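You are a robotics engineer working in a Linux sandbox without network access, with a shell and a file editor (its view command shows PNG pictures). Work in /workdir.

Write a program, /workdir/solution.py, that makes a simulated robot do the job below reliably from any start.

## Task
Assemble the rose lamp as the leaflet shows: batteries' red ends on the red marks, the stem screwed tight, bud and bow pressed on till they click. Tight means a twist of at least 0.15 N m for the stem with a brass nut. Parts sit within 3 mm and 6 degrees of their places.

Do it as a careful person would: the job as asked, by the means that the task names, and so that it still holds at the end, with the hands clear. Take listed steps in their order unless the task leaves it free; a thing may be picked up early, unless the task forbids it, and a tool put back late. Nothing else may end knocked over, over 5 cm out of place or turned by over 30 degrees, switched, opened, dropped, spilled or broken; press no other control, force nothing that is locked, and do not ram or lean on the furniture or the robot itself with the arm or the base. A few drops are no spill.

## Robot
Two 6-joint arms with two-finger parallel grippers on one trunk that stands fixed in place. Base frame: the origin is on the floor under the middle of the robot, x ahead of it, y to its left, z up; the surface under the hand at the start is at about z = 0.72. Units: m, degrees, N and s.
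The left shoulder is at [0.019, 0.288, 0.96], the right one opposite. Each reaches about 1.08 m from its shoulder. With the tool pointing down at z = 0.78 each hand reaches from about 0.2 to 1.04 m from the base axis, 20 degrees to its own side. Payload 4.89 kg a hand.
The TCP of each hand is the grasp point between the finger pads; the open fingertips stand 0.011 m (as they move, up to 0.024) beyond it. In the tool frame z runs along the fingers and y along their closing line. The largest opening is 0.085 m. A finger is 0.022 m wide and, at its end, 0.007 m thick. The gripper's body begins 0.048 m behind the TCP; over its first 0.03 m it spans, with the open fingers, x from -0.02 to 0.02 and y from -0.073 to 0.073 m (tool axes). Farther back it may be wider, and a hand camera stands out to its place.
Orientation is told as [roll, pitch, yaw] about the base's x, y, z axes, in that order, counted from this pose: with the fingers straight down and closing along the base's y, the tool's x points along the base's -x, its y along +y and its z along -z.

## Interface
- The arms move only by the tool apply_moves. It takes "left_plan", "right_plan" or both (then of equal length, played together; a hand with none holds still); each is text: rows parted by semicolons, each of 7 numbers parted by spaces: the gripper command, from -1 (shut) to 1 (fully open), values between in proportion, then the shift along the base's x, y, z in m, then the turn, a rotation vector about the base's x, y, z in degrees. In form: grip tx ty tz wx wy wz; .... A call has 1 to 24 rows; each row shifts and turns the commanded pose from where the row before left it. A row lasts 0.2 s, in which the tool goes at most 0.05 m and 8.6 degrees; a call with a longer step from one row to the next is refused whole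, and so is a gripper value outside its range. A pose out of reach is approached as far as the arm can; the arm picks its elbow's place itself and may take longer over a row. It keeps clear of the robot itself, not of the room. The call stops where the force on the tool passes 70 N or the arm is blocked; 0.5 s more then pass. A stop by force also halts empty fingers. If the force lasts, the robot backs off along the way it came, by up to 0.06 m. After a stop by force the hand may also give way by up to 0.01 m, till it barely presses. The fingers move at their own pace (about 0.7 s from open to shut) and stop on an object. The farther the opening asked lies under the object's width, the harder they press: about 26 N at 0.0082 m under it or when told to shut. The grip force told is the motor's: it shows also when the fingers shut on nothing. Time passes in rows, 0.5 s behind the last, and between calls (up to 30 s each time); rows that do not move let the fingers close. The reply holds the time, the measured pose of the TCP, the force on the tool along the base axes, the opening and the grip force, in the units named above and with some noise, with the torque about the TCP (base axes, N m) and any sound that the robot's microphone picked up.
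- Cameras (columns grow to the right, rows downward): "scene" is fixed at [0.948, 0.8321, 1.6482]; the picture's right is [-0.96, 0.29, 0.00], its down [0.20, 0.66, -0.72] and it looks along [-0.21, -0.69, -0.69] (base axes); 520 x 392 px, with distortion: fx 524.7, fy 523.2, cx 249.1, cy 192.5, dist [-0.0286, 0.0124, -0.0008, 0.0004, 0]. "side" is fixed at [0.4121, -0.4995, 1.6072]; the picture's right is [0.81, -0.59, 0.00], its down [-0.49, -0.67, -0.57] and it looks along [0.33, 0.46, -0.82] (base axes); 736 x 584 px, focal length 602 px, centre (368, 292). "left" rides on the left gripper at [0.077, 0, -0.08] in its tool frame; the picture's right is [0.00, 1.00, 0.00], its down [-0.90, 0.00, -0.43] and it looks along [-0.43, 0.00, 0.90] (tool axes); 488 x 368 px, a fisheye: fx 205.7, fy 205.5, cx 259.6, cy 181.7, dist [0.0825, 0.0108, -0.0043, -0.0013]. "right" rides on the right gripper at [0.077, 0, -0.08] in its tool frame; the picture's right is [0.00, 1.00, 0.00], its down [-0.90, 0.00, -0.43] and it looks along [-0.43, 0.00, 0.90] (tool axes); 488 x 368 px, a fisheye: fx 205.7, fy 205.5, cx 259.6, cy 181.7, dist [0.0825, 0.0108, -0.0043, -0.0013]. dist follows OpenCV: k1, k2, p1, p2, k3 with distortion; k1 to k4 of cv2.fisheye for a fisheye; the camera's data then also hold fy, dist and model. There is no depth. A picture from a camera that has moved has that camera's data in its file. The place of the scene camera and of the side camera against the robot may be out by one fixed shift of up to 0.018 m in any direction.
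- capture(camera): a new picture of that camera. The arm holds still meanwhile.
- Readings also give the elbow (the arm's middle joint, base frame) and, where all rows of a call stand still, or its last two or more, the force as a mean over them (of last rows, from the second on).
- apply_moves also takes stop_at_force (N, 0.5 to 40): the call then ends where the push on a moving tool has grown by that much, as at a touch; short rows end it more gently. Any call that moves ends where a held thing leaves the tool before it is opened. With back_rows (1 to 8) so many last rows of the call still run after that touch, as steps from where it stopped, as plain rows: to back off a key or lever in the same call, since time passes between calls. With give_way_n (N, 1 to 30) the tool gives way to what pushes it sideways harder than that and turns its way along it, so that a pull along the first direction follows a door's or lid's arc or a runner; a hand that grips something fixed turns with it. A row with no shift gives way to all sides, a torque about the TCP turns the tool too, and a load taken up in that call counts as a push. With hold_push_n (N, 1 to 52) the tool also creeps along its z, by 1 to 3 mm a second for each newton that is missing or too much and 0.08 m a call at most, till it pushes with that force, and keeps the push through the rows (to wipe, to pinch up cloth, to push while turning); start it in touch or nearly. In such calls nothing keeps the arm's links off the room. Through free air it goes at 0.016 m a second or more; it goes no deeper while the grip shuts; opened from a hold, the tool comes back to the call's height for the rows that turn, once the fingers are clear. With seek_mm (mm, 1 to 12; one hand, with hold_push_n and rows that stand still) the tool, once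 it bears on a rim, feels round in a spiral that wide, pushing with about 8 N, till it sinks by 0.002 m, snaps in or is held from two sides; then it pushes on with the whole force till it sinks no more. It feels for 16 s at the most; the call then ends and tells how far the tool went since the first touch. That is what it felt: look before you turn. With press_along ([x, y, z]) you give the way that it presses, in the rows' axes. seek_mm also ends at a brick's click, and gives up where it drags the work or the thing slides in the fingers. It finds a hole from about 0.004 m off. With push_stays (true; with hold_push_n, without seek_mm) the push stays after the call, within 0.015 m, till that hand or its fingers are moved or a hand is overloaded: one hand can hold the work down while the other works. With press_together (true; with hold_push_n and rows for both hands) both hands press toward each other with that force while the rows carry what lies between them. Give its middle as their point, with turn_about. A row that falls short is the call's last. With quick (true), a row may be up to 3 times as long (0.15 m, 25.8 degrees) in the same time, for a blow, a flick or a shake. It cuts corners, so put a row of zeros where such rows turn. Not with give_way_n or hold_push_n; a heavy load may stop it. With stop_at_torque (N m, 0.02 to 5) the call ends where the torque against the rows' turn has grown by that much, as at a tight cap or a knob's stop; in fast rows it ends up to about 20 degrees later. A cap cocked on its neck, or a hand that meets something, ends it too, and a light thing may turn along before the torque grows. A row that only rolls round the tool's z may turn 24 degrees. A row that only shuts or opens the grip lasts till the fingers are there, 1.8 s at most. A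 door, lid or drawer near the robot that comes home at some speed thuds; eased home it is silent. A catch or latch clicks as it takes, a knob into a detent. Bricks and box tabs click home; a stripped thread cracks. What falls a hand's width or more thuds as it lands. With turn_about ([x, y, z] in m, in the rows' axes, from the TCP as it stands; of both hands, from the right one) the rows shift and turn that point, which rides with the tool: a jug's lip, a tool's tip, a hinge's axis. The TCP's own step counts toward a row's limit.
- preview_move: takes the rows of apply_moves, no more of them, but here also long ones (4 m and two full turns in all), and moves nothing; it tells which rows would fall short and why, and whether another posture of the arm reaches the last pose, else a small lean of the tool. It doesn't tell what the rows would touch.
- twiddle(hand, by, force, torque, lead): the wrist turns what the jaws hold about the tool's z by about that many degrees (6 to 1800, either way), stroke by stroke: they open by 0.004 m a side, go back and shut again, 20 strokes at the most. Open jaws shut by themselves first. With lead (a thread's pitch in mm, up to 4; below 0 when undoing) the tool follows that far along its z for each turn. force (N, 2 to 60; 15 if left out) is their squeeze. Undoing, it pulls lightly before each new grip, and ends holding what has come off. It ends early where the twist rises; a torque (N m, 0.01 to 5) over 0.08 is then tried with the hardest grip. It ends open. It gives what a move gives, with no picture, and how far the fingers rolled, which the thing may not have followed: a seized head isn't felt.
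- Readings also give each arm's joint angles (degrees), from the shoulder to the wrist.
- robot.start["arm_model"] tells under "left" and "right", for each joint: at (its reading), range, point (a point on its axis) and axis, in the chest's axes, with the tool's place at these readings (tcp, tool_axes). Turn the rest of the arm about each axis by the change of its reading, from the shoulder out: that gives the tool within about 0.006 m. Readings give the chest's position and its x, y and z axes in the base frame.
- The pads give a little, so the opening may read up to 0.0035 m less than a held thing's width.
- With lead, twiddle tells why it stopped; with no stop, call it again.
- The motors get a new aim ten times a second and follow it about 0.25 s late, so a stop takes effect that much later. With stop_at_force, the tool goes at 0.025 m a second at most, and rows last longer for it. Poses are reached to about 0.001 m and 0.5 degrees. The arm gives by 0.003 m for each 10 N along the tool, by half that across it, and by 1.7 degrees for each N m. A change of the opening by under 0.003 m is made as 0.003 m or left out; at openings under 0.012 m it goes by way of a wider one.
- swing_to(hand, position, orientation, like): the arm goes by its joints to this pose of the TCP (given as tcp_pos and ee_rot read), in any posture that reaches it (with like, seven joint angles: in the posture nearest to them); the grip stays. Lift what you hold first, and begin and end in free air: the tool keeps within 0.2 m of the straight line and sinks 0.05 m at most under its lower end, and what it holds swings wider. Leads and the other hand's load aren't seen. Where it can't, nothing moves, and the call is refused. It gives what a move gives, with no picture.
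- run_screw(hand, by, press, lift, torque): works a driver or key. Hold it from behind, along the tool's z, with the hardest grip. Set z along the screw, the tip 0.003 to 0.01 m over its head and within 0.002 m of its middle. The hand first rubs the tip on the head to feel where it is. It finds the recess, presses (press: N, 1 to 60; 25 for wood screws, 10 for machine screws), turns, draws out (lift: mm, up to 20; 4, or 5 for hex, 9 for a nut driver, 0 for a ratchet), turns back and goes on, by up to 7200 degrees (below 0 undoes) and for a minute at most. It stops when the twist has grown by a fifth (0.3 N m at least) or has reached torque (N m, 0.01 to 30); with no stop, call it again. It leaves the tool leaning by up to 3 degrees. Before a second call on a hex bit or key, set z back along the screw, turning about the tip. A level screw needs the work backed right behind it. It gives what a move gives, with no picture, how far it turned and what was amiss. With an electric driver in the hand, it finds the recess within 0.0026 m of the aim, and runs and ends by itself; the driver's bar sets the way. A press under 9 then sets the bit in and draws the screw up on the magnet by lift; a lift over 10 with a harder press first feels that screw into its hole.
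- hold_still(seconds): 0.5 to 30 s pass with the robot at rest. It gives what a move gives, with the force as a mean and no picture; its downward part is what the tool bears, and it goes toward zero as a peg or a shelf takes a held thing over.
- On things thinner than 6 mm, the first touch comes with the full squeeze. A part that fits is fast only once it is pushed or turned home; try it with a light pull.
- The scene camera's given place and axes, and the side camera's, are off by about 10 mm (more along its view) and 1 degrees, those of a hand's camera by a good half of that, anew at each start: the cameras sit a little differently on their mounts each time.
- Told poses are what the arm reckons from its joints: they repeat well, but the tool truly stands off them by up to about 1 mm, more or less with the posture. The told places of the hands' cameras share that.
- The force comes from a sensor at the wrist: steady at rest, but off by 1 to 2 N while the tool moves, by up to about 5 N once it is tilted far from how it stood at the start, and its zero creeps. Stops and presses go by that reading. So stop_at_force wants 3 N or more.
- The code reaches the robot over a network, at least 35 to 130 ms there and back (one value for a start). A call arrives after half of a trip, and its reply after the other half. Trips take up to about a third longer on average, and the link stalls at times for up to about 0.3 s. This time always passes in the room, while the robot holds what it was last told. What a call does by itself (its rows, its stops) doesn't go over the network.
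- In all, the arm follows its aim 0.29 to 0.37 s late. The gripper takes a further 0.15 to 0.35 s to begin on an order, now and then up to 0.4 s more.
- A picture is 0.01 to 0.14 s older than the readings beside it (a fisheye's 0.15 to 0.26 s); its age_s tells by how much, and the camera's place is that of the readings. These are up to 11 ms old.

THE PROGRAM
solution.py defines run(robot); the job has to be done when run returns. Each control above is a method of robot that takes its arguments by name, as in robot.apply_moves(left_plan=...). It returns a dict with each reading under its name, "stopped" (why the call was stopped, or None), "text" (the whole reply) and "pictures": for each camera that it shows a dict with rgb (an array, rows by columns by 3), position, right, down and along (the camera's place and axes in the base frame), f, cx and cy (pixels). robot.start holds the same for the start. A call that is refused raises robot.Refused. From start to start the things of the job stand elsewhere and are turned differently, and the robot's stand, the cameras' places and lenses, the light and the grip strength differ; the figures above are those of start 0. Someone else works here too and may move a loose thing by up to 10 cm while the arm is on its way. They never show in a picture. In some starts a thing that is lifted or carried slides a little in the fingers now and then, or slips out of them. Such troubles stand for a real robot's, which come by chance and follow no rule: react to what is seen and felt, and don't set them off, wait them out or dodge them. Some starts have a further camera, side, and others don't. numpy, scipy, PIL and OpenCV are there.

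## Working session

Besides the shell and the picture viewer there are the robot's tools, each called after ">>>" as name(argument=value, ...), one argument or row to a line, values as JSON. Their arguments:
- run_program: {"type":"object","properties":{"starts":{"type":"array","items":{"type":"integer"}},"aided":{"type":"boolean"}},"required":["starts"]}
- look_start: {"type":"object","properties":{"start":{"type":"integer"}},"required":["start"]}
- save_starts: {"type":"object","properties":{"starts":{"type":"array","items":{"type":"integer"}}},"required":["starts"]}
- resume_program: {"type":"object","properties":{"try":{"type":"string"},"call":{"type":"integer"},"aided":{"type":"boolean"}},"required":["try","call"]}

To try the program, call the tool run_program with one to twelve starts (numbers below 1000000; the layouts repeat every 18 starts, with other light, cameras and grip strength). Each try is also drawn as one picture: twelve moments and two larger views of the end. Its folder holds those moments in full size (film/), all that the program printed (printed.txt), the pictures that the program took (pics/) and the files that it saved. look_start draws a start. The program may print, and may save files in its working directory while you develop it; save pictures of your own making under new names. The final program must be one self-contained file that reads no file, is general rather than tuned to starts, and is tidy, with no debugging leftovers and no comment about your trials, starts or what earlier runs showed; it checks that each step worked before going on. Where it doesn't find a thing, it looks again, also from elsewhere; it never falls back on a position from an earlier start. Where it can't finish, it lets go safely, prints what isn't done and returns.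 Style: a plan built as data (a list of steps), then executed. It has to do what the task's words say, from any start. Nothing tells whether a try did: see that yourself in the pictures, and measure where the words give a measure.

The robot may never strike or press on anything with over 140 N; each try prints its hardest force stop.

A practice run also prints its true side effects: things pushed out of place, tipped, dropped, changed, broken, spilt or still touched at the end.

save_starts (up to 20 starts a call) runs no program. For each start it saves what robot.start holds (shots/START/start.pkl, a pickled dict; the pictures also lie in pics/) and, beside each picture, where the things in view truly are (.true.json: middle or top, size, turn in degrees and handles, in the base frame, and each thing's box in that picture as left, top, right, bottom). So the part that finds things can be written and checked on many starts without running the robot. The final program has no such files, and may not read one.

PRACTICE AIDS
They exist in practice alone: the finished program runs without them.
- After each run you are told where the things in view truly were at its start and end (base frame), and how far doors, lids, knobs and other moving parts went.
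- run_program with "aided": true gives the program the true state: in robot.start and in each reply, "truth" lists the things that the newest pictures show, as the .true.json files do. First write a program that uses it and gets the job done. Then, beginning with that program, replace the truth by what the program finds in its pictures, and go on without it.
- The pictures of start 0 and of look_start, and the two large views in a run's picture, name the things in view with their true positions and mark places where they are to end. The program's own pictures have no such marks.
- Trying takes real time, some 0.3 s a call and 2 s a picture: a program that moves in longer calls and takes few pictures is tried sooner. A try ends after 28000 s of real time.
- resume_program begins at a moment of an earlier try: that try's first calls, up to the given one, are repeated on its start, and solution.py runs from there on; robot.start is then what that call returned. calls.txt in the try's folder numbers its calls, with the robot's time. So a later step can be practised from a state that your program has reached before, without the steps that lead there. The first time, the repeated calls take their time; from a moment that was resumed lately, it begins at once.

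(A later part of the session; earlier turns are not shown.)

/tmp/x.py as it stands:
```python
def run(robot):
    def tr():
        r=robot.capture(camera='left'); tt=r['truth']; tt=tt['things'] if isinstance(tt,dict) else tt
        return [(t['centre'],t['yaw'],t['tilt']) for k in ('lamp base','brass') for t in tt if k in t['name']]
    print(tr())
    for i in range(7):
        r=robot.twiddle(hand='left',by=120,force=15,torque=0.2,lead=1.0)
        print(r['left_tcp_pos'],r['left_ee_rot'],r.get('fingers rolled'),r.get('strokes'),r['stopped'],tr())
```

```bash
cd /workdir && ls && wc -l src/* && cat mk && cat dev/x.py && cat src/35_find*
```

```text
__pycache__
dev
dtr
keep
mk
mont.py
pics
py
runs
sh.py
shots
solution.py
src
start0
tl
tr.py
v
  179 src/10_geometry.py
   49 src/15_hand.py
  198 src/20_vision.py
  127 src/25_parts.py
   94 src/30_fit.py
  140 src/35_find.py
  241 src/40_table.py
  151 src/50_arm.py
  352 src/60_shop.py
  307 src/70_steps.py
 1838 total
#!/bin/bash
cd /workdir; cat src/*.py > solution.py; [ "$1" = final ] || cat dev/trace.py $@ >> solution.py; python -m py_compile solution.py

class _Topple:
    words='topple'
    def do(s,shop):
        st=PLAN[11]; shop.put_down(shop.fetch(st)); arm=shop.fetch(st); T=shop.table; hold=arm.load.hold
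        spots=T.free_spots(DOME,arm.pose[:3,3],arm,arm); best=None
        for spot in spots:
            for a in shop.chance.permutation(24)*15:
                ax=spun(a)[:3,1]; P=DOME.grounded(frame(spot,turn(ax*50)@(arm.pose@hold)[:3,:3])); end=DOME.grounded(frame(spot+spun(a)[:3,0]*0.03,turn(ax*90)))
                under=footprint(moved(end,DOME.points)); tool=P@np.linalg.inv(hold)
                if (T.heights(())[under]<TABLE+0.001).all() and not widened(~T.top,0.02)[under].any() and Clearance(T).usable(arm.side,tool[None])[0]: best=tool; break
            if best is not None: break
        if best is None: raise Setback('scenario: no room')
        shop.hover(arm,best,0.03); arm.feel(shifted(best,-UP*0.003),0.003); arm.release(0.03); arm.call(arm.robot.hold_still,seconds=4); arm.rise(0.05); print('TOPPLED')
Mount.do=lambda s,shop: shop.locate(s.part)
ATTEMPTS=4
PLAN0=list(PLAN)
def _run(robot):
    shop=Workshop(robot)
    for st in [PLAN[0]]+[_Topple(),PLAN[11]]*2:
        if not shop.carry_out(st): break
        print('Done:',st.words)


CONVINCING = 0.45
GRID = 0.003
GROUND = lattice(np.arange(0.45, 1.2, GRID), np.arange(-0.66, 0.66, GRID), 0).reshape(250, -1, 3)


def cells(points):
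    """Rows and columns of the table's grid under the points."""
    index = np.rint((points[..., :2] - GROUND[0, 0, :2]) / GRID).astype(np.int32)
    return np.clip(index, 0, np.int32(GROUND.shape[:2]) - 1)


def around(point, radius):
    return np.linalg.norm(GROUND[..., :2] - point[:2], axis=-1) < radius


def overhead(views, colour, points):
    """How much a level grid of points has a colour, judged mostly from the steepest views."""
    total, weights = np.zeros((2, *points.shape[:2]), np.float32)
    for view in views:
        pixels, away = view.project(points), view.pose[:3, 3] - points
        weight = pick(view.clear, pixels) * away[..., 2] ** 2 / (away ** 2).sum(-1) ** 3
        total += weight * pick(view.like(colour), pixels)
        weights += weight
    return total / (weights + 1e-3)


def best_views(views, point, count=5):
    seeing = [view for view in views if pick(view.clear, view.project(point)[None, None]) > 0.5]
    return sorted(seeing, key=lambda view: np.linalg.norm(view.pose[:3, 3] - point))[:count]


def likely_places(views, part, ground):
    """The ways in which the part can lie, and for each a map of where its colours match."""
    maps, poses, scores = {}, [], []
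    for pose in part.rest_poses():
        poses.append(shifted(pose, -part.middle(pose) * [1, 1, 0]))
        matches = []
        for colour in dict(part.pieces):
            stamp = np.zeros((49, 49), np.float32)
            blocks = [moved(poses[-1], points) for other, points in part.pieces if other == colour]
            for block in blocks:
                corners = np.rint(block[:, 1::-1] / GRID + 24).astype(np.int32)
                cv2.fillConvexPoly(stamp, cv2.convexHull(corners), 1)
            rim = cv2.dilate(stamp, np.ones((5, 5))) - stamp
            key = colour, round(np.vstack(blocks)[:, 2].mean(), 2)
            if key not in maps:
                maps[key] = overhead(views, colour, ground + UP * key[1])
            matches.append(cv2.filter2D(maps[key], -1, stamp / stamp.sum() - rim / rim.sum()))
        scores.append((np.min(matches, axis=0) + np.mean(matches, axis=0)) / 2)
    return poses, np.array(scores)


def find(views, part, allowed, raised, possible):
    """The part's pose, if the pictures show it on an allowed cell, about so far above the table."""
    left, top, width, height = cv2.boundingRect(np.uint8(allowed))
    window = np.s_[max(top - 24, 0):top + height + 24, max(left - 24, 0):left + width + 24]
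    ground, best, found = GROUND[window] + UP * raised, CONVINCING, None
    poses, scores = likely_places(views, part, ground)
    scores *= allowed[window]
    for _ in range(5):
        if scores.max() < 0.08 or best > 0.6:
            break
        spot = ground[np.unravel_index(scores.argmax(), scores.shape)[1:]]
        near = np.linalg.norm(ground - spot, axis=-1) < 0.02
        chosen, local = best_views(views, spot + part.focus(poses[0])), scores[:, near]
        ranked = np.argsort(-local.max(1))
        for lean in part.rests if len(chosen) > 1 else ():
            guesses = [shifted(poses[i], ground[near][local[i].argmax()])
                       for i in ranked if abs(tilt(poses[i]) - lean) < 1]
            for guess in guesses[:4]:
                pose = refine(chosen, part, fit(chosen, part.pieces, guess, STANDING, (9, 6, 4)))
                score = agreement(chosen, part.pieces, pose) - 0.1 * (tilt(pose) > 120)
                if score > best and allowed[tuple(cells(part.middle(pose)))] and possible(pose):
                    best, found = score, pose
        scores[:, near] = 0
    return found


def glass_line(views, pose):
    """How plainly a thin dark line runs along the dome's outline, from -1 to 1."""
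    depths = [np.zeros(50)]
    for view in views:
        for _, points, tangents, _ in outline(view, [("glass", GLASS)], pose):
            pixels, normals = crossing(view, moved(pose, points), tangents @ pose[:3, :3].T)
            shades = pick(view.logs, pixels + np.arange(-4, 5)[:, None, None] * normals)[..., 2]
            depths.append(np.minimum(shades[:2].mean(0), shades[-2:].mean(0)) - shades[3:6].mean(0))
    return np.tanh(np.concatenate(depths) / 0.08).mean()


def fallen_dome(views, allowed):
    """The pose of a dome that lies on its side with its knob over an allowed cell, or None."""
    def placed(values):
        return frame([*values[:2] * MM, level]) @ spun(values[2]) @ pitched(90) @ frame(-DOME.focus(frame()))

    def miss(values):
        return -glass_line(seeing, placed(values))

    level, best, found = TABLE + DOME.points[:, 0].max(), 0.1, None
    gold = overhead(views, "gold", GROUND + UP * level)
    gold = (cv2.blur(gold, (7, 7)) - cv2.blur(gold, (15, 15))) * allowed
    for _ in range(12):
        knob = GROUND[np.unravel_index(gold.argmax(), gold.shape)] + UP * level
        gold[around(knob, 0.03)], seeing = 0, best_views(views, knob, 3)
        guess = min(lattice(*knob[:2] / MM, range(0, 360, 2)), key=miss)
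        simplex = guess + 3 * np.eye(4, 3)
        result = minimize(miss, guess, method="Nelder-Mead", tol=0.1, options={"initial_simplex": simplex})
        if -result.fun > best:
            best, found = -result.fun, placed(result.x)
    return found


def marked(view, colour, poses, spot):
    """How much a spot (in mm) on a part has a colour, for each of the part's poses."""
    points = moved(poses, (spiral(1.5, 2) + spot) * MM)
    return pick(view.like(colour), view.project(points)).mean(1)


def right_way_up(views, bow):
    """The bow's pose, turned over if need be: a smooth ring on top of it is its socket's rim."""
    rings = moved(bow, spiral(0.001, 5)[:, None] + ring(0.0105, 32) + UP * BOW.height * (tilt(bow) < 90))
    shades = [pick(view.logs, view.project(rings))[..., 2] for view in views]
    ripple = min(abs(shade - np.roll(shade, 2, axis=1)).mean(1).min() for shade in shades)
    if (ripple < 0.07) == (tilt(bow) > 90):
        return bow
    return refine(views, BOW, fit(views, BOW.pieces, BOW.turned(bow, bow[:3, :3] @ DOWN), FREE, (6, 4)))


def bay_heading(view, base):
    """The base's pose, turned so that x points to the red marks of an empty battery bay."""
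    angles = np.arange(-180, 180, 0.5)
    poses = np.array([base @ spun(angle) for angle in angles])
    crosses, squares = (marked(view, "reddish", poses, spot) for spot in ((30, -9, 8), (18, -BAY, 10)))
    crosses, squares = crosses + np.roll(crosses, 360), squares + np.roll(squares, 360)
    scores = crosses * squares * marked(view, "brown", poses, (-16, -BAY, 16))
    if scores.max() < 0.5:
        raise Setback("no empty bay is in sight")
    best, near = np.argmax(scores - abs(angles) / 600), np.arange(-28, 29)
    return poses[best] @ spun(np.average(near / 2, weights=crosses.take(best + near, mode="wrap")))
```

```bash
cd /workdir && cat src/70_steps*
```

```text
# ---------------------------------------------------------------- the steps

@dataclass
class Survey:
    words: str

    def do(self, shop):
        shop.survey()
        missing = [part.name for part in KIT if part not in shop.table.places]
        if BASE.name in missing or missing and shop.failures < 2:
            raise Setback(f"not found: {', '.join(missing)}")


@dataclass
class Mount:
    """Lowers a part onto the lamp, feels for its way in and gauges how it sits. In mm."""
    words: str
    part: Part
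    seat: float             # its foot above the table when it is home
    entry: float = 0        # with its foot below this it has found its way in
    gauge: float = 0        # the opening at which the fingertips bear on its top
    slack: float = 8        # how far the fingers open to let go
    slant = 20              # how far the hand may lean, for the sake of reach
    pushes = (12, 25)       # N, in turn, for as long as it is not home

    def do(self, shop):
        table = shop.table
        if not (self.over_seat(table) and self.secure(shop, shop.fitter)):
            arm = shop.fetch(self)
            self.insert(arm, self.approach(shop, arm))
            self.let_go(table, arm)
            if not self.secure(shop, arm):
                raise Setback(f"the {self.part.name} is not home")
        table.lamp.append(self.part)

    def home(self, table):
        return frame([*table.places[BASE][:2, 3], TABLE + self.seat * MM])

    def seats(self, table):
        return self.home(table) @ SPINS

    def rise(self, table):
        """How far above its seat the part is clear of the lamp."""
        return table.summit[2] + 0.012 - self.home(table)[2, 3]

    def over_seat(self, table):
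        pose = table.places.get(self.part)
        return pose is not None and level_gap(pose, self.home(table)) < 0.006

    def way_in(self, table, arm, hold):
        """The tool's pose with the part home, or None."""
        poses, width = self.seats(table) @ np.linalg.inv(hold), self.part.grip.width * MM
        clearance = Clearance(table, [self.part, *table.lamp])
        return clearance.easiest(arm, poses, 0, width, self.slack * MM, self.rise(table))

    def aim(self, shop, arm):
        view, load = shop.sight(arm), arm.load
        expected = view.tool @ load.seen
        seen = fit([view], self.part.pieces, expected, SLIDING, (8, 5, 3, 3))
        if abs((seen - expected)[:3, 3] @ view.tool[:3, 0]) > (1.6 + 0.3 * shop.failures) * MM:
            raise Setback(f"the {self.part.name} has slid in the fingers")
        return view

    def approach(self, shop, arm):
        """Brings the part over its seat and takes a last look; gives the tool's goal."""
        table, aimed_at = shop.table, frame()
        for _ in range(3):
            self.aim(shop, arm)
            if (pose := self.way_in(table, arm, arm.load.hold)) is None:
                raise Setback("the lamp is out of reach")
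            shop.hover(arm, pose, self.rise(table))
            unmoved, aimed_at = gap(aimed_at, table.places[BASE]) < 0.003, table.places[BASE]
            if unmoved or table.shows(arm.past_load(arm.look()), BASE, 0.3):
                return pose
        raise Setback("the lamp keeps moving")

    def insert(self, arm, pose):
        entered = self.probe(arm, pose, spiral(0.0012, 3), self.entry - self.seat)
        if entered is None:
            raise Setback(f"the {self.part.name} does not find its way in")
        return entered

    def probe(self, arm, pose, offsets, shortfall):
        """Tries the offsets until the hand gets within the shortfall of the pose's height."""
        for offset in offsets:
            goal = shifted(pose, offset)
            if offset.any():
                arm.follow([shifted(arm.pose, UP * 0.002)])
                arm.settle(shifted(goal, UP * (arm.pose - goal)[2, 3]))
            if not arm.feel(shifted(goal, -UP * 0.009)):
                raise Setback(f"the lamp is not under the {self.part.name}")
            if (arm.pose @ arm.load.hold)[2, 3] > arm.table.summit[2] + 0.005:
                raise Setback(f"the {self.part.name} touches too early")
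            if (arm.pose - goal)[2, 3] < shortfall * MM:
                return goal
        return None

    def let_go(self, table, arm):
        arm.release(self.slack * MM)
        arm.rise(table.summit[2] + 0.036 - arm.pose[2, 3])

    def is_home(self, arm, excess):
        return -0.004 < excess < 0.002

    def secure(self, shop, arm):
        """Touches the part's top, and presses on it if need be; tells whether it is home."""
        shop.sight(arm)
        table, height = shop.table, self.part.height / MM
        slants = np.array([0, -10, 10, -20, 20])
        seats = np.concatenate([self.seats(table) @ spun(flip) for flip in (0, 180)])
        rise = max(self.rise(table) - self.part.height, 0) + 0.03
        poses = np.concatenate([seats @ pinch(self.gauge, height + 0.8 * dip(slant), slant, 19 if slant else 11)
                                for slant in slants])
        pose = Clearance(table, [self.part, *table.lamp]).easiest(
            arm, poses, np.repeat(abs(slants) / 5, len(seats)), self.gauge * MM, 0, rise)
        if pose is None:
            raise Setback("the lamp is out of reach")
        arm.open_to(self.gauge * MM)
        shop.hover(arm, pose, rise)
        arm.feel(shifted(pose, -UP * 0.007))
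        for push in self.pushes:
            excess = (arm.pose - pose)[2, 3]
            if excess > -0.004 and not self.is_home(arm, excess):
                arm.play(np.zeros((10, 6)), hold_push_n=push, press_along=[0, 0, -1])
        excess = (arm.pose - pose)[2, 3]
        axes = levelled(table.places[self.part])[:3, :3]
        table.note(self.part, frame(self.home(table)[:3, 3] + UP * excess, axes))
        arm.rise(rise)
        return self.is_home(arm, excess)


class LayBattery(Mount):
    def do(self, shop):
        if not self.over_seat(shop.table):
            self.find_bay(shop.table, shop.sight(shop.fitter))
        super().do(shop)

    def find_bay(self, table, view):
        table.note(BASE, bay_heading(view, table.places[BASE]))

    def home(self, table):
        return table.places[BASE] @ frame(np.array([0, -BAY, self.seat]) * MM)

    def seats(self, table):
        return self.home(table)[None]

    def aim(self, shop, arm):
        self.find_bay(shop.table, super().aim(shop, arm))

    def secure(self, shop, arm):
        if not super().secure(shop, arm):
            return False
        view, seat = shop.sight(arm), self.seats(shop.table)
        return marked(view, "brown", seat, (-16, 0, 8))[0] < 0.4 < marked(view, "red", seat, (17, 0, 8))[0]


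class ScrewOn(Mount):
    """Sets the stem on the screw and runs it down the six turns of its thread."""
    slant = 0
    pushes = ()

    def let_go(self, table, arm):
        for _ in range(3):
            if arm.call(arm.robot.twiddle, hand=arm.side, by=715, force=15, lead=1.0):
                break
            arm.open_to(0.016)
            arm.settle(levelled(arm.pose))
        super().let_go(table, arm)

    def is_home(self, arm, excess):
        return -0.004 < excess < (self.entry - self.seat) * MM


class Tighten(Mount):
    """Turns the stem by its nut, bearing down so that the base cannot turn along."""
    torque = 0.15           # N m
    doubt = 0.09            # N m by which a single reading must exceed it
    pushes = ()

    def do(self, shop):
        arm = shop.fitter
        if not (any(self.stroke(shop, arm) for _ in range(16)) and self.secure(shop, arm)):
            raise Setback("the stem is not tight yet")

    def stroke(self, shop, arm):
        """Gives the nut up to an eighth of a turn; tells whether it is tight."""
        shop.sight(arm)
        table, nut = shop.table, self.home(shop.table)[:3, 3]
        poses, clearance = self.seats(table) @ pinch(25.4, 5, -15, 12.7), Clearance(table, table.lamp)
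        costs = clearance.costs(arm.side, poses, 0.025, 0.009, 0.095)
        ahead = sum(np.roll(costs, i) for i in range(4))
        pose = clearance.easiest(arm, poses, ahead, 0.025, 0.009, 0.095)
        if pose is None:
            raise Setback("the nut is out of reach")
        arm.open_to(0.034)
        shop.hover(arm, pose, 0.095)
        try:
            arm.feel(pose, 0.002, 5)
            zero = arm.twist(nut, 8)
            arm.open_to(0)
            if gap(arm.pose, pose) > 0.003 or not 0.023 < arm.opening < 0.0268:
                raise Setback("the fingers are not on the nut")
            arm.play([[0, 0, -min(5 + shop.failures, 10) * MM, 0, 0, 0]])
            return self.wrench(arm, nut, zero)
        finally:
            arm.open_to(0.034)
            arm.rise(0.1)

    def wrench(self, arm, nut, zero):
        """The pads creep under load, so the twist is read right after each little turn."""
        excesses = np.full(8, -self.torque)
        for _ in range(15):
            arm.play([[0, 0, 0, 0, 0, -1.5]] * 2, turn_about=(nut - arm.pose[:3, 3]).tolist())
            excesses = np.r_[excesses, arm.twist(nut, 1) - zero - self.torque]
            if any(excesses[-count:].mean() > self.doubt / count ** 0.5 for count in range(3, 9)):
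                return True
            if (excesses > -0.03).sum() > 8:
                raise Setback("the base turns along with the nut")
        return False


class Thread(Mount):
    """Slides a part down the stem."""

    def insert(self, arm, pose):
        pose = super().insert(arm, pose)
        if (arm.pose - pose)[2, 3] > 0.003:
            self.probe(arm, pose, ring(0.0007, 6), 3)


class ClickOn(Mount):
    pushes = (30, 45, 52)

    def insert(self, arm, pose):
        arm.sounds.clear()
        super().insert(arm, pose)

    def is_home(self, arm, excess):
        catches = [sound for sound in arm.sounds if sound in ("snap", "click", "pop")]
        return super().is_home(arm, excess) and bool(catches) and catches[-1] != "pop"


class PutDome(Mount):
    """A dome that has fallen over is stood up first."""

    def do(self, shop):
        if DOME not in shop.table.places:
            pose = fallen_dome(shop.look_round(), widened(shop.table.top, 0.09))
            if pose is not None:
                shop.table.note(DOME, pose)
                knob = DOME.focus(pose)
                closer = fallen_dome(shop.inspect(shop.nearest(knob), knob), around(knob, 0.1))
                if closer is not None:
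                    self.tip_up(shop, closer)
        super().do(shop)

    def tip_up(self, shop, pose):
        """Raises the knob in an arc, while the table bears the rim."""
        axis, width = unit(np.cross(pose[:3, 2], UP)), DOME.grip.width * MM
        stages = [DOME.turned(pose, turn(axis * angle) @ pose[:3, :3]) for angle in range(0, 91, 5)]
        arc = np.array([DOME.grounded(stage) for stage in stages]) @ np.linalg.inv(pose)
        tools, *_, costs = map(np.array, zip(*side_grips(DOME, pose, DOME.grip)))
        clearance, nearest = Clearance(shop.table, [DOME]), shop.nearest(pose[:3, 3])
        for arm in nearest, shop.other(nearest):
            ways = [clearance.costs(arm.side, arc @ tool, width, 0.02, 0).max() for tool in tools]
            if (tool := clearance.easiest(arm, tools, costs + ways, width, 0.02, 0.05)) is not None:
                break
        else:
            raise Setback("no hand can get at the fallen dome")
        arm.open_to(width + 0.02)
        shop.hover(arm, tool, 0.05)
        if not arm.feel(tool, 0.002, 5) and arm.closes_on(width):
            arm.follow(arc @ arm.pose, 0.01)
            arm.open_to(width + 0.02)
            shop.table.note(DOME, arc[-1] @ pose)
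        arm.rise(0.07)


ATTEMPTS = 10
PLAN = [
    Survey("find the parts"),
    LayBattery("lay in the first battery", BATTERIES[0], seat=8, entry=10, slack=3.2),
    LayBattery("lay in the second battery", BATTERIES[1], seat=8, entry=10, slack=3.2),
    Mount("put the cover in", COVER, seat=23, entry=27, gauge=14),
    ScrewOn("screw the stem on", STEM, seat=41, entry=48.5),
    Tighten("tighten the stem", STEM, seat=41),
    Thread("slide the leaf sleeve on", SLEEVE, seat=54, entry=122.5, gauge=10),
    Thread("slide the calyx on", CALYX, seat=88, entry=122.5, gauge=12),
    Thread("slide the red cup on", RED_CUP, seat=102, entry=122.5, gauge=46),
    Thread("slide the pink cup on", PINK_CUP, seat=110, entry=122.5, gauge=28, slack=4),
    ClickOn("press the bud on", BUD, seat=119, entry=122.5),
    PutDome("put the dome on", DOME, seat=27, entry=29.5),
    ClickOn("press the bow on", BOW, seat=206, entry=209.5),
]


def run(robot):
    shop, steps = Workshop(robot), list(PLAN)
    while steps and shop.carry_out(steps[0]):
        print(f"Done: {steps.pop(0).words}.")
    for arm in shop.arms:
        with suppress(Setback):
            shop.park(arm)
    if steps:
        print(f"Not done: {'; '.join(step.words for step in steps)}.")
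```

```bash
cd /workdir && cat src/60_shop*
```

```text
# ---------------------------------------------------------------- looking, moving and carrying

# Poses of the right hand as x, y, z, spin and pitch; the left hand mirrors them.
PARKED = (0.42, -0.5, 1.0, 0, 0)
LOOKOUTS = [(0.55, -0.45, 1.08, 0, 0), (0.8, -0.42, 1.04, -50, 0), (0.85, -0.25, 1.0, 60, 10),
            (0.7, -0.2, 1.0, 130, 10), (0.8, -0.05, 1.0, 10, 0), (0.64, -0.1, 1.0, -40, 10),
            (0.58, 0.12, 1.06, 20, 0)]
MEETING = (0.72, 0, 0.95)


@dataclass
class Grasp:
    arm: Arm
    pose: np.ndarray
    width: float
    opening: float
    rise: float             # how far above the pose the fingers are clear of the part
    lean: float             # the tilt at which the part can be set down
    direct: bool            # whether it can go straight onto the lamp


def side_grips(part, pose, grip):
    """Tool poses that grip the part, each with its width and pitch, a tilt to set the part
    down at, whether the grip is true enough for mounting, and a cost."""
    lies = tilt(pose)
    stands, stances = lies < 1 and pose[2, 3] < TABLE + MM, grip.stances()
    if 30 < lies < 150:
        stances = [(spun(bearing(pose[2]) + angle), 0) for angle in (-15, 0, 15, 165, 180, 195)]
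    pitches = (0, 10, 20, 30, 40, 50, 60, 80, 90, 105, 120, 135, 160, 180)
    for pitch, bite in itertools.product(np.union1d(pitches, np.negative(pitches)), grip.bites):
        slant = abs(pitch)
        lean = 0 if slant <= 60 else slant - 58 if lies > 120 and slant <= 135 else lies
        heights = np.add(grip.tips if slant <= grip.slant else grip.aslant, dip(pitch))
        if grip.foot and lies > 30:
            heights = [grip.foot - dip(pitch)] if slant >= 80 else []
        elif grip.aslant and lies > 120:
            heights = [part.height / MM - 2 - dip(pitch)]
        for (rank, height), (stance, skew) in itertools.product(enumerate(heights), stances):
            tool = pose @ stance @ pinch(grip.width, height, pitch, bite)
            if tilt(tool) > 118:
                cost = ((180 - tilt(tool)) ** 2 + (slant - lean) ** 2) / 45 ** 2 + lean / 20
                cost += 0.3 * rank + (abs(grip.bites[0] - bite) + abs(skew)) / 15
                cost += 3 * (grip is part.spare)
                true = stands and grip is part.grip and bite == grip.bites[0] and not skew
                yield tool, grip.width * MM, slant, lean, true, cost


def end_grips(part, pose):
    """The same for the ends of a long part that lies close beside something."""
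    axis, lean = (pose[:3, 0], 0) if part in BATTERIES else (pose[:3, 2], 90)
    if part.grip.length and abs(axis[2]) < 0.5:
        for spin, pitch, bite in itertools.product((90, 270), range(-30, 31, 10), (11, 6, 16, 2.5, 19.5)):
            tool = spun(bearing(axis) + spin) @ pinch(part.grip.length, dip(pitch) - 4.5, pitch, bite)
            cost = 1.5 + lean / 20 + (pitch / 25) ** 2 + ((11 - bite) / 8) ** 2
            yield shifted(tool, part.middle(pose)), part.grip.length * MM, 90, lean, False, cost


class Workshop:
    def __init__(self, robot):
        self.table, self.chance, self.failures = Table(), np.random.default_rng(0), 0
        self.failed_grasps = []
        self.arms = [Arm(robot, side, self.table) for side in ("left", "right")]

    def nearest(self, point):
        return min(self.arms, key=lambda arm: np.linalg.norm(arm.shoulder - point))

    def other(self, arm):
        return next(other for other in self.arms if other is not arm)

    @property
    def fitter(self):
        """The arm that reaches the lamp best."""
        return self.nearest(self.table.places[BASE][:3, 3])

    def station(self, arm, x, y, z, spin, pitch):
        mirror = MIRROR[arm.side]
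        pose = spun(spin * mirror[1]) @ pitched(pitch) @ frame(axes=DOWN)
        return within_reach(arm.side, shifted(pose, mirror * [x, y, z]))

    def park(self, arm):
        if gap(arm.pose, self.station(arm, *PARKED)) > 0.02:
            self.route(arm, self.station(arm, *PARKED))

    def route(self, arm, goal):
        """Goes up, across at the lowest free level, and down to the goal."""
        clearance, ends = Clearance(self.table), (arm.pose, goal)
        for level in np.arange(min(end[2, 3] for end in ends), 1.25, 0.015):
            up, down = (climb(arm.side, end, level) for end in ends)
            across = np.array([up[-1], *sweep(arm.side, up[-1], down[-1])])
            drawn_in = [pose for leg in (up, down) for pose in leg if level_gap(pose, leg[0]) > 0.004]
            if clearance.airy(arm, across).all() and clearance.clears(arm, drawn_in):
                return arm.follow([*up, *across, *down[::-1]])
        raise NoWay(f"the {arm.side} arm has no free way")

    def travel(self, arm, goal):
        self.park(self.other(arm))
        self.route(arm, goal)

    def look_at(self, arm, point, nearer=0.0, aside=0.0):
        """A picture of the point from above, the camera so much nearer to the arm and aside."""
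        inward = unit((arm.shoulder - point) * [1, 1, 0])
        pulls = lattice((-0.03, 0, 0.03, 0.06, 0.1, 0.15), (-0.04, 0, 0.04), np.arange(0.17, 0.46, 0.03))
        eyes = point + (pulls + [nearer, aside, 0]) @ [inward, np.cross(UP, inward), UP]
        attitudes = [turn([0, pitch, 0]) @ DOWN for pitch in (0, -20, 20)]
        if arm.load and tilt(arm.pose) > 155:
            attitudes = [arm.pose[:3, :3]]
        hands = np.concatenate([SPINS @ frame(axes=axes) @ frame(-CAMERA) for axes in attitudes])
        poses = np.concatenate([shifted(hands, eye) for eye in eyes])
        clearance, lines = Clearance(self.table), np.linspace(point, eyes, 30, axis=1)[:, 12:]
        hidden = Clearance(self.table, KIT).headroom(lines, 0.009) < 0
        costs = np.repeat(abs(pulls) @ [20, 25, 8] + 3 * hidden, len(hands))
        costs += arm.effort(poses) - tilt(poses) / 25
        if arm.load:
            costs += widened(~self.table.top, 0.07)[tuple(cells(poses[:, :3, 3]).T)]
        rays = unit(moved(np.linalg.inv(poses), point[None])[:, 0] - CAMERA)
        shown = (rays @ CAMERA_AXIS > 0.82) & (rays[:, 0] > (-0.1 if arm.load else -0.55))
        for batch in np.array_split(poses[shown][np.argsort(costs[shown])], 60):
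            for pose in batch[clearance.airy(arm, batch)]:
                with suppress(NoWay):
                    self.travel(arm, pose)
                    return arm.look()
        raise NoWay("there is no free place to look from")

    def inspect(self, arm, point):
        return [self.look_at(arm, point, *offset)
                for offset in ((0.005, 0.055), (0.065, 0), (0.005, -0.055))]

    def look_round(self):
        """Pictures of the whole table. The first ones also serve to calibrate the cameras."""
        views = []
        for arm in self.arms:
            own, again = [], arm.calibration is not UNCALIBRATED
            for lookout in LOOKOUTS:
                detour = again * self.chance.uniform(-1, 1, 5) * [0.02, 0.04, 0, 15, 0]
                self.travel(arm, self.station(arm, *lookout + detour))
                arm.open_to(FULL_OPENING)
                own.append(arm.look())
            if not again:
                arm.calibration = calibrate(own)
            views += [view.anew(arm.calibration) for view in own]
        return views

    def survey(self):
        """Finds the loose parts and charts the rest of the table."""
        views, loose = self.look_round(), [part for part in KIT if part not in self.table.lamp]
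        for part in loose:
            self.table.places.pop(part, None)
        for part in (BASE, *loose):
            self.table.search(views, part, np.ones(GROUND.shape[:2], bool))
        self.table.chart(views)

    def locate(self, part):
        """Finds a loose part from close by, and notes which of its neighbours have moved."""
        table = self.table
        if part not in table.places:
            self.survey()
        for doubt in (0, 0.03, 0.06, 0.1) if part in table.places else ():
            known = table.places[part]
            point, raised = part.focus(known), part.levels(known).min() - TABLE
            views = self.inspect(self.nearest(point), point)
            if not any(table.search(views, part, around(point, radius), level)
                       for radius, level in ((0.02, raised), (0.25, 0), (0.25, 0.027))):
                break
            pose = table.places[part]
            score = np.median([agreement([view], part.pieces, pose) for view in views])
            if score > CONVINCING - doubt and np.linalg.norm(part.focus(pose) - point) < 0.02:
                return table.recheck(views, point)
        table.places.pop(part, None)
        raise Setback(f"the {part.name} was not found")

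    def sight(self, arm):
        """Measures where the lamp is from straight above; gives the picture."""
        table = self.table
        for _ in range(4):
            known = table.places[BASE]
            view = self.look_at(arm, table.summit)
            if not table.track(arm.past_load(view)):
                table.search(self.inspect(arm, table.summit), BASE, around(known[:3, 3], 0.25))
            elif gap(known, table.places[BASE]) < 0.006:
                return view
        raise Setback("the lamp is not in sight")

    def stands(self, part, hold, lean, spots):
        """Tool poses that set the held part on one of the spots, and a cost for each."""
        tool = np.linalg.inv(hold)
        pose = part.grounded(frame(axes=turn(lean * unit(np.cross(UP, tool[:3, 2])))))
        pose = shifted(pose, -part.middle(pose) * [1, 1, 0])
        poses = np.concatenate([shifted(SPINS @ pose @ tool, spot) for spot in spots])
        costs = np.repeat(0.06 * np.arange(len(spots)), len(SPINS))
        if lean > 30:
            # A lying part needs room for a hand that comes aslant from beyond its top.
            hand = shifted(spun(bearing(pose[:3, 2])) @ pitched(45), part.middle(pose) + UP * 0.03)
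            hands = poses @ hold @ np.linalg.inv(pose) @ hand @ frame(axes=DOWN)
            room = Clearance(self.table, [part]).costs(self.fitter.side, hands, 0.04, 0, 0.05)
            costs += np.minimum(room, 3) + (poses @ hold)[:, 0, 2]
        return poses, costs

    def choose_grasp(self, part, step=None):
        """The best grasp that takes the part to the step's seat or to a handier place, or None."""
        pose = self.table.places[part]
        grips = [*side_grips(part, pose, part.grip), *end_grips(part, pose)]
        grips += side_grips(part, pose, part.spare) if part.spare else []
        tools, widths, slants, leans, true, costs = map(np.array, zip(*grips))
        for failed in self.failed_grasps:
            change = abs(np.linalg.inv(failed) @ tools) - np.eye(4)
            costs += 3 * np.exp(-(change ** 2).sum(1) @ [3, 3, 3, 2500])
        rise, clearance = min(np.ptp(part.levels(pose)), 0.07) + 0.012, Clearance(self.table, [part])
        spots = {arm: self.table.free_spots(part, pose[:3, 3], arm, self.fitter) for arm in self.arms}
        options = []
        for arm, width, slack in itertools.product(self.arms, set(widths), (0.016, 0.008, 0.004)):
            total = costs + clearance.costs(arm.side, tools, width, slack, rise) + 0.008 / slack
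            for i in np.flatnonzero(np.isfinite(total) & (widths == width)):
                if step and true[i] and slants[i] <= step.slant * (arm is self.fitter):
                    options.append((total[i] + slants[i] / 10, arm, i, slack, True))
                options.append((total[i] + 3, arm, i, slack, False))
        for _, arm, i, slack, direct in sorted(options, key=lambda option: option[0])[:300]:
            hold = np.linalg.inv(tools[i]) @ pose
            if direct:
                way = step.way_in(self.table, arm, hold)
            else:
                stands = self.stands(part, hold, leans[i], spots[arm])
                way = clearance.easiest(arm, *stands, widths[i], 0.014, 0.07)
            if way is not None:
                return Grasp(arm, tools[i], widths[i], widths[i] + slack, rise, leans[i], direct)
        return None

    def take(self, part, grasp):
        arm, pose = grasp.arm, self.table.places[part]
        arm.open_to(grasp.opening)
        self.hover(arm, grasp.pose, grasp.rise)
        self.failed_grasps.append(grasp.pose)
        if not self.table.shows(arm.look(), part, 0.3 - 0.03 * self.failures):
            raise Setback(f"the {part.name} has moved")
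        if arm.feel(grasp.pose, 0.002, 5):
            if gap(arm.pose, grasp.pose) > 0.003:
                arm.rise(grasp.rise)
                raise Setback(f"something is in the way of the {part.name}")
            arm.follow([shifted(arm.pose, UP * 0.002)])
        if not arm.closes_on(grasp.width):
            arm.rise(grasp.rise)
            raise Setback(f"the fingers did not close well on the {part.name}")
        seen = fit([arm.look()], part.pieces, pose, SLIDING, (6, 4, 3, 3))
        arm.load = Load(part, *np.linalg.inv(arm.pose) @ [pose, seen], grasp.lean, arm.opening)
        del self.table.places[part], self.failed_grasps[-1]
        arm.rise(0.02)

    def hover(self, arm, pose, rise):
        self.travel(arm, shifted(pose, UP * rise))
        arm.settle(shifted(pose, UP * rise))

    def put_down(self, arm):
        load = arm.load
        spots = self.table.free_spots(load.part, arm.pose[:3, 3], arm, self.fitter)
        poses, costs = self.stands(load.part, load.hold, load.lean, spots)
        pose = Clearance(self.table).easiest(arm, poses, costs, arm.opening, 0.014, 0.07)
        if pose is None:
            raise Setback(f"there is no room to set the {load.part.name} down")
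        spot = np.array([*load.part.middle(pose @ load.hold)[:2], TABLE])
        self.table.tried_spots.append(spot)
        with suppress(NoWay):
            if not self.table.is_bare(arm.past_load(self.look_at(arm, spot)), spot):
                self.table.recheck([arm.past_load(view) for view in self.inspect(arm, spot)], spot)
                raise Setback(f"the spot for the {load.part.name} is taken")
        self.hover(arm, pose, 0.06)
        if not arm.feel(shifted(pose, UP * 0.012), 0.003, 5):
            arm.feel(shifted(pose, -UP * 0.01))
        if (arm.pose - pose)[2, 3] > 0.005 * len(self.table.tried_spots):
            arm.rise(0.04)
            raise Setback(f"something stands on the spot for the {load.part.name}")
        arm.release(0.014)
        arm.rise(0.07)

    def hand_over(self, giver):
        """Passes a part that is held by its foot to the other hand, which takes it from its top."""
        taker, part, given = self.other(giver), giver.load.part, np.linalg.inv(giver.load.hold)
        width, taken = part.grip.width * MM, pinch(part.grip.width, part.grip.tips[-1])
        ways = unit(given[:3, 2] + [taken[:3, 2], -taken[:3, 2]])
        axes = Rotation.align_vectors([-UP, unit(taker.shoulder - giver.shoulder)], ways)[0].as_matrix()
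        self.hover(giver, frame(MEETING, axes) @ given, 0)
        pose = giver.pose @ giver.load.hold
        tools = pose @ taken @ [spun(0), spun(180)]
        tool = tools[abs(Posture(taker.side, tools).roll).argmin()]
        taker.open_to(width + 0.02)
        self.route(taker, tool @ frame(-UP * 0.05))
        taker.feel(tool, 0.002, 5)
        if gap(taker.pose, tool) > 0.006 or not taker.closes_on(width, 0.01):
            taker.follow([tool @ frame(-UP * 0.05)])
            raise Setback(f"the {part.name} could not be handed over")
        hold = np.linalg.inv(taker.pose) @ pose
        giver.release(0.008)
        taker.load = Load(part, hold, hold, 0, taker.opening)
        del self.table.places[part]
        giver.follow([giver.pose @ frame(-UP * 0.06)], 0.012)
        return taker

    def make_room(self, part):
        """Moves a loose neighbour out of the part's way; tells whether it did."""
        for other in self.table.neighbours(part):
            self.locate(other)
            if grasp := self.choose_grasp(other):
                self.table.tried_spots.append(self.table.places[other][:3, 3])
                self.take(other, grasp)
                self.put_down(grasp.arm)
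                return True
        return False

    def fetch(self, step):
        """Gets the step's part into a hand that can mount it; gives that arm."""
        part = step.part
        for _ in range(4):
            self.locate(part)
            grasp = self.choose_grasp(part, step)
            if (not grasp or len(self.failed_grasps) > 2) and self.make_room(part):
                self.failed_grasps.clear()
                continue
            if not grasp:
                raise Setback(f"no hand can get at the {part.name}")
            self.take(part, grasp)
            arm = grasp.arm
            if grasp.direct:
                return arm
            if part.grip.foot and 30 < tilt(grasp.pose @ arm.load.hold) < 120:
                with suppress(NoWay):
                    arm = self.hand_over(arm)
            self.put_down(arm)
        raise Setback(f"the {part.name} could not be stood up within reach")

    def free_hands(self):
        """Sets down whatever is held: on a free spot, or else on what lies below it."""
        for arm in self.arms:
            for _ in range(6):
                with suppress(*TROUBLES):
                    if arm.load:
                        self.put_down(arm)
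            with suppress(Setback):
                if arm.load:
                    arm.feel(shifted(arm.pose, UP * (TABLE - arm.pose[2, 3])), 0.003)
                    arm.release(0.014)
                    arm.rise(0.07)

    def carry_out(self, step):
        self.failed_grasps, self.table.tried_spots = [], []
        for self.failures in range(ATTEMPTS):
            try:
                step.do(self)
                return True
            except TROUBLES as setback:
                print(f"Setback at '{step.words}': {setback}.")
                self.free_hands()
        return False
```

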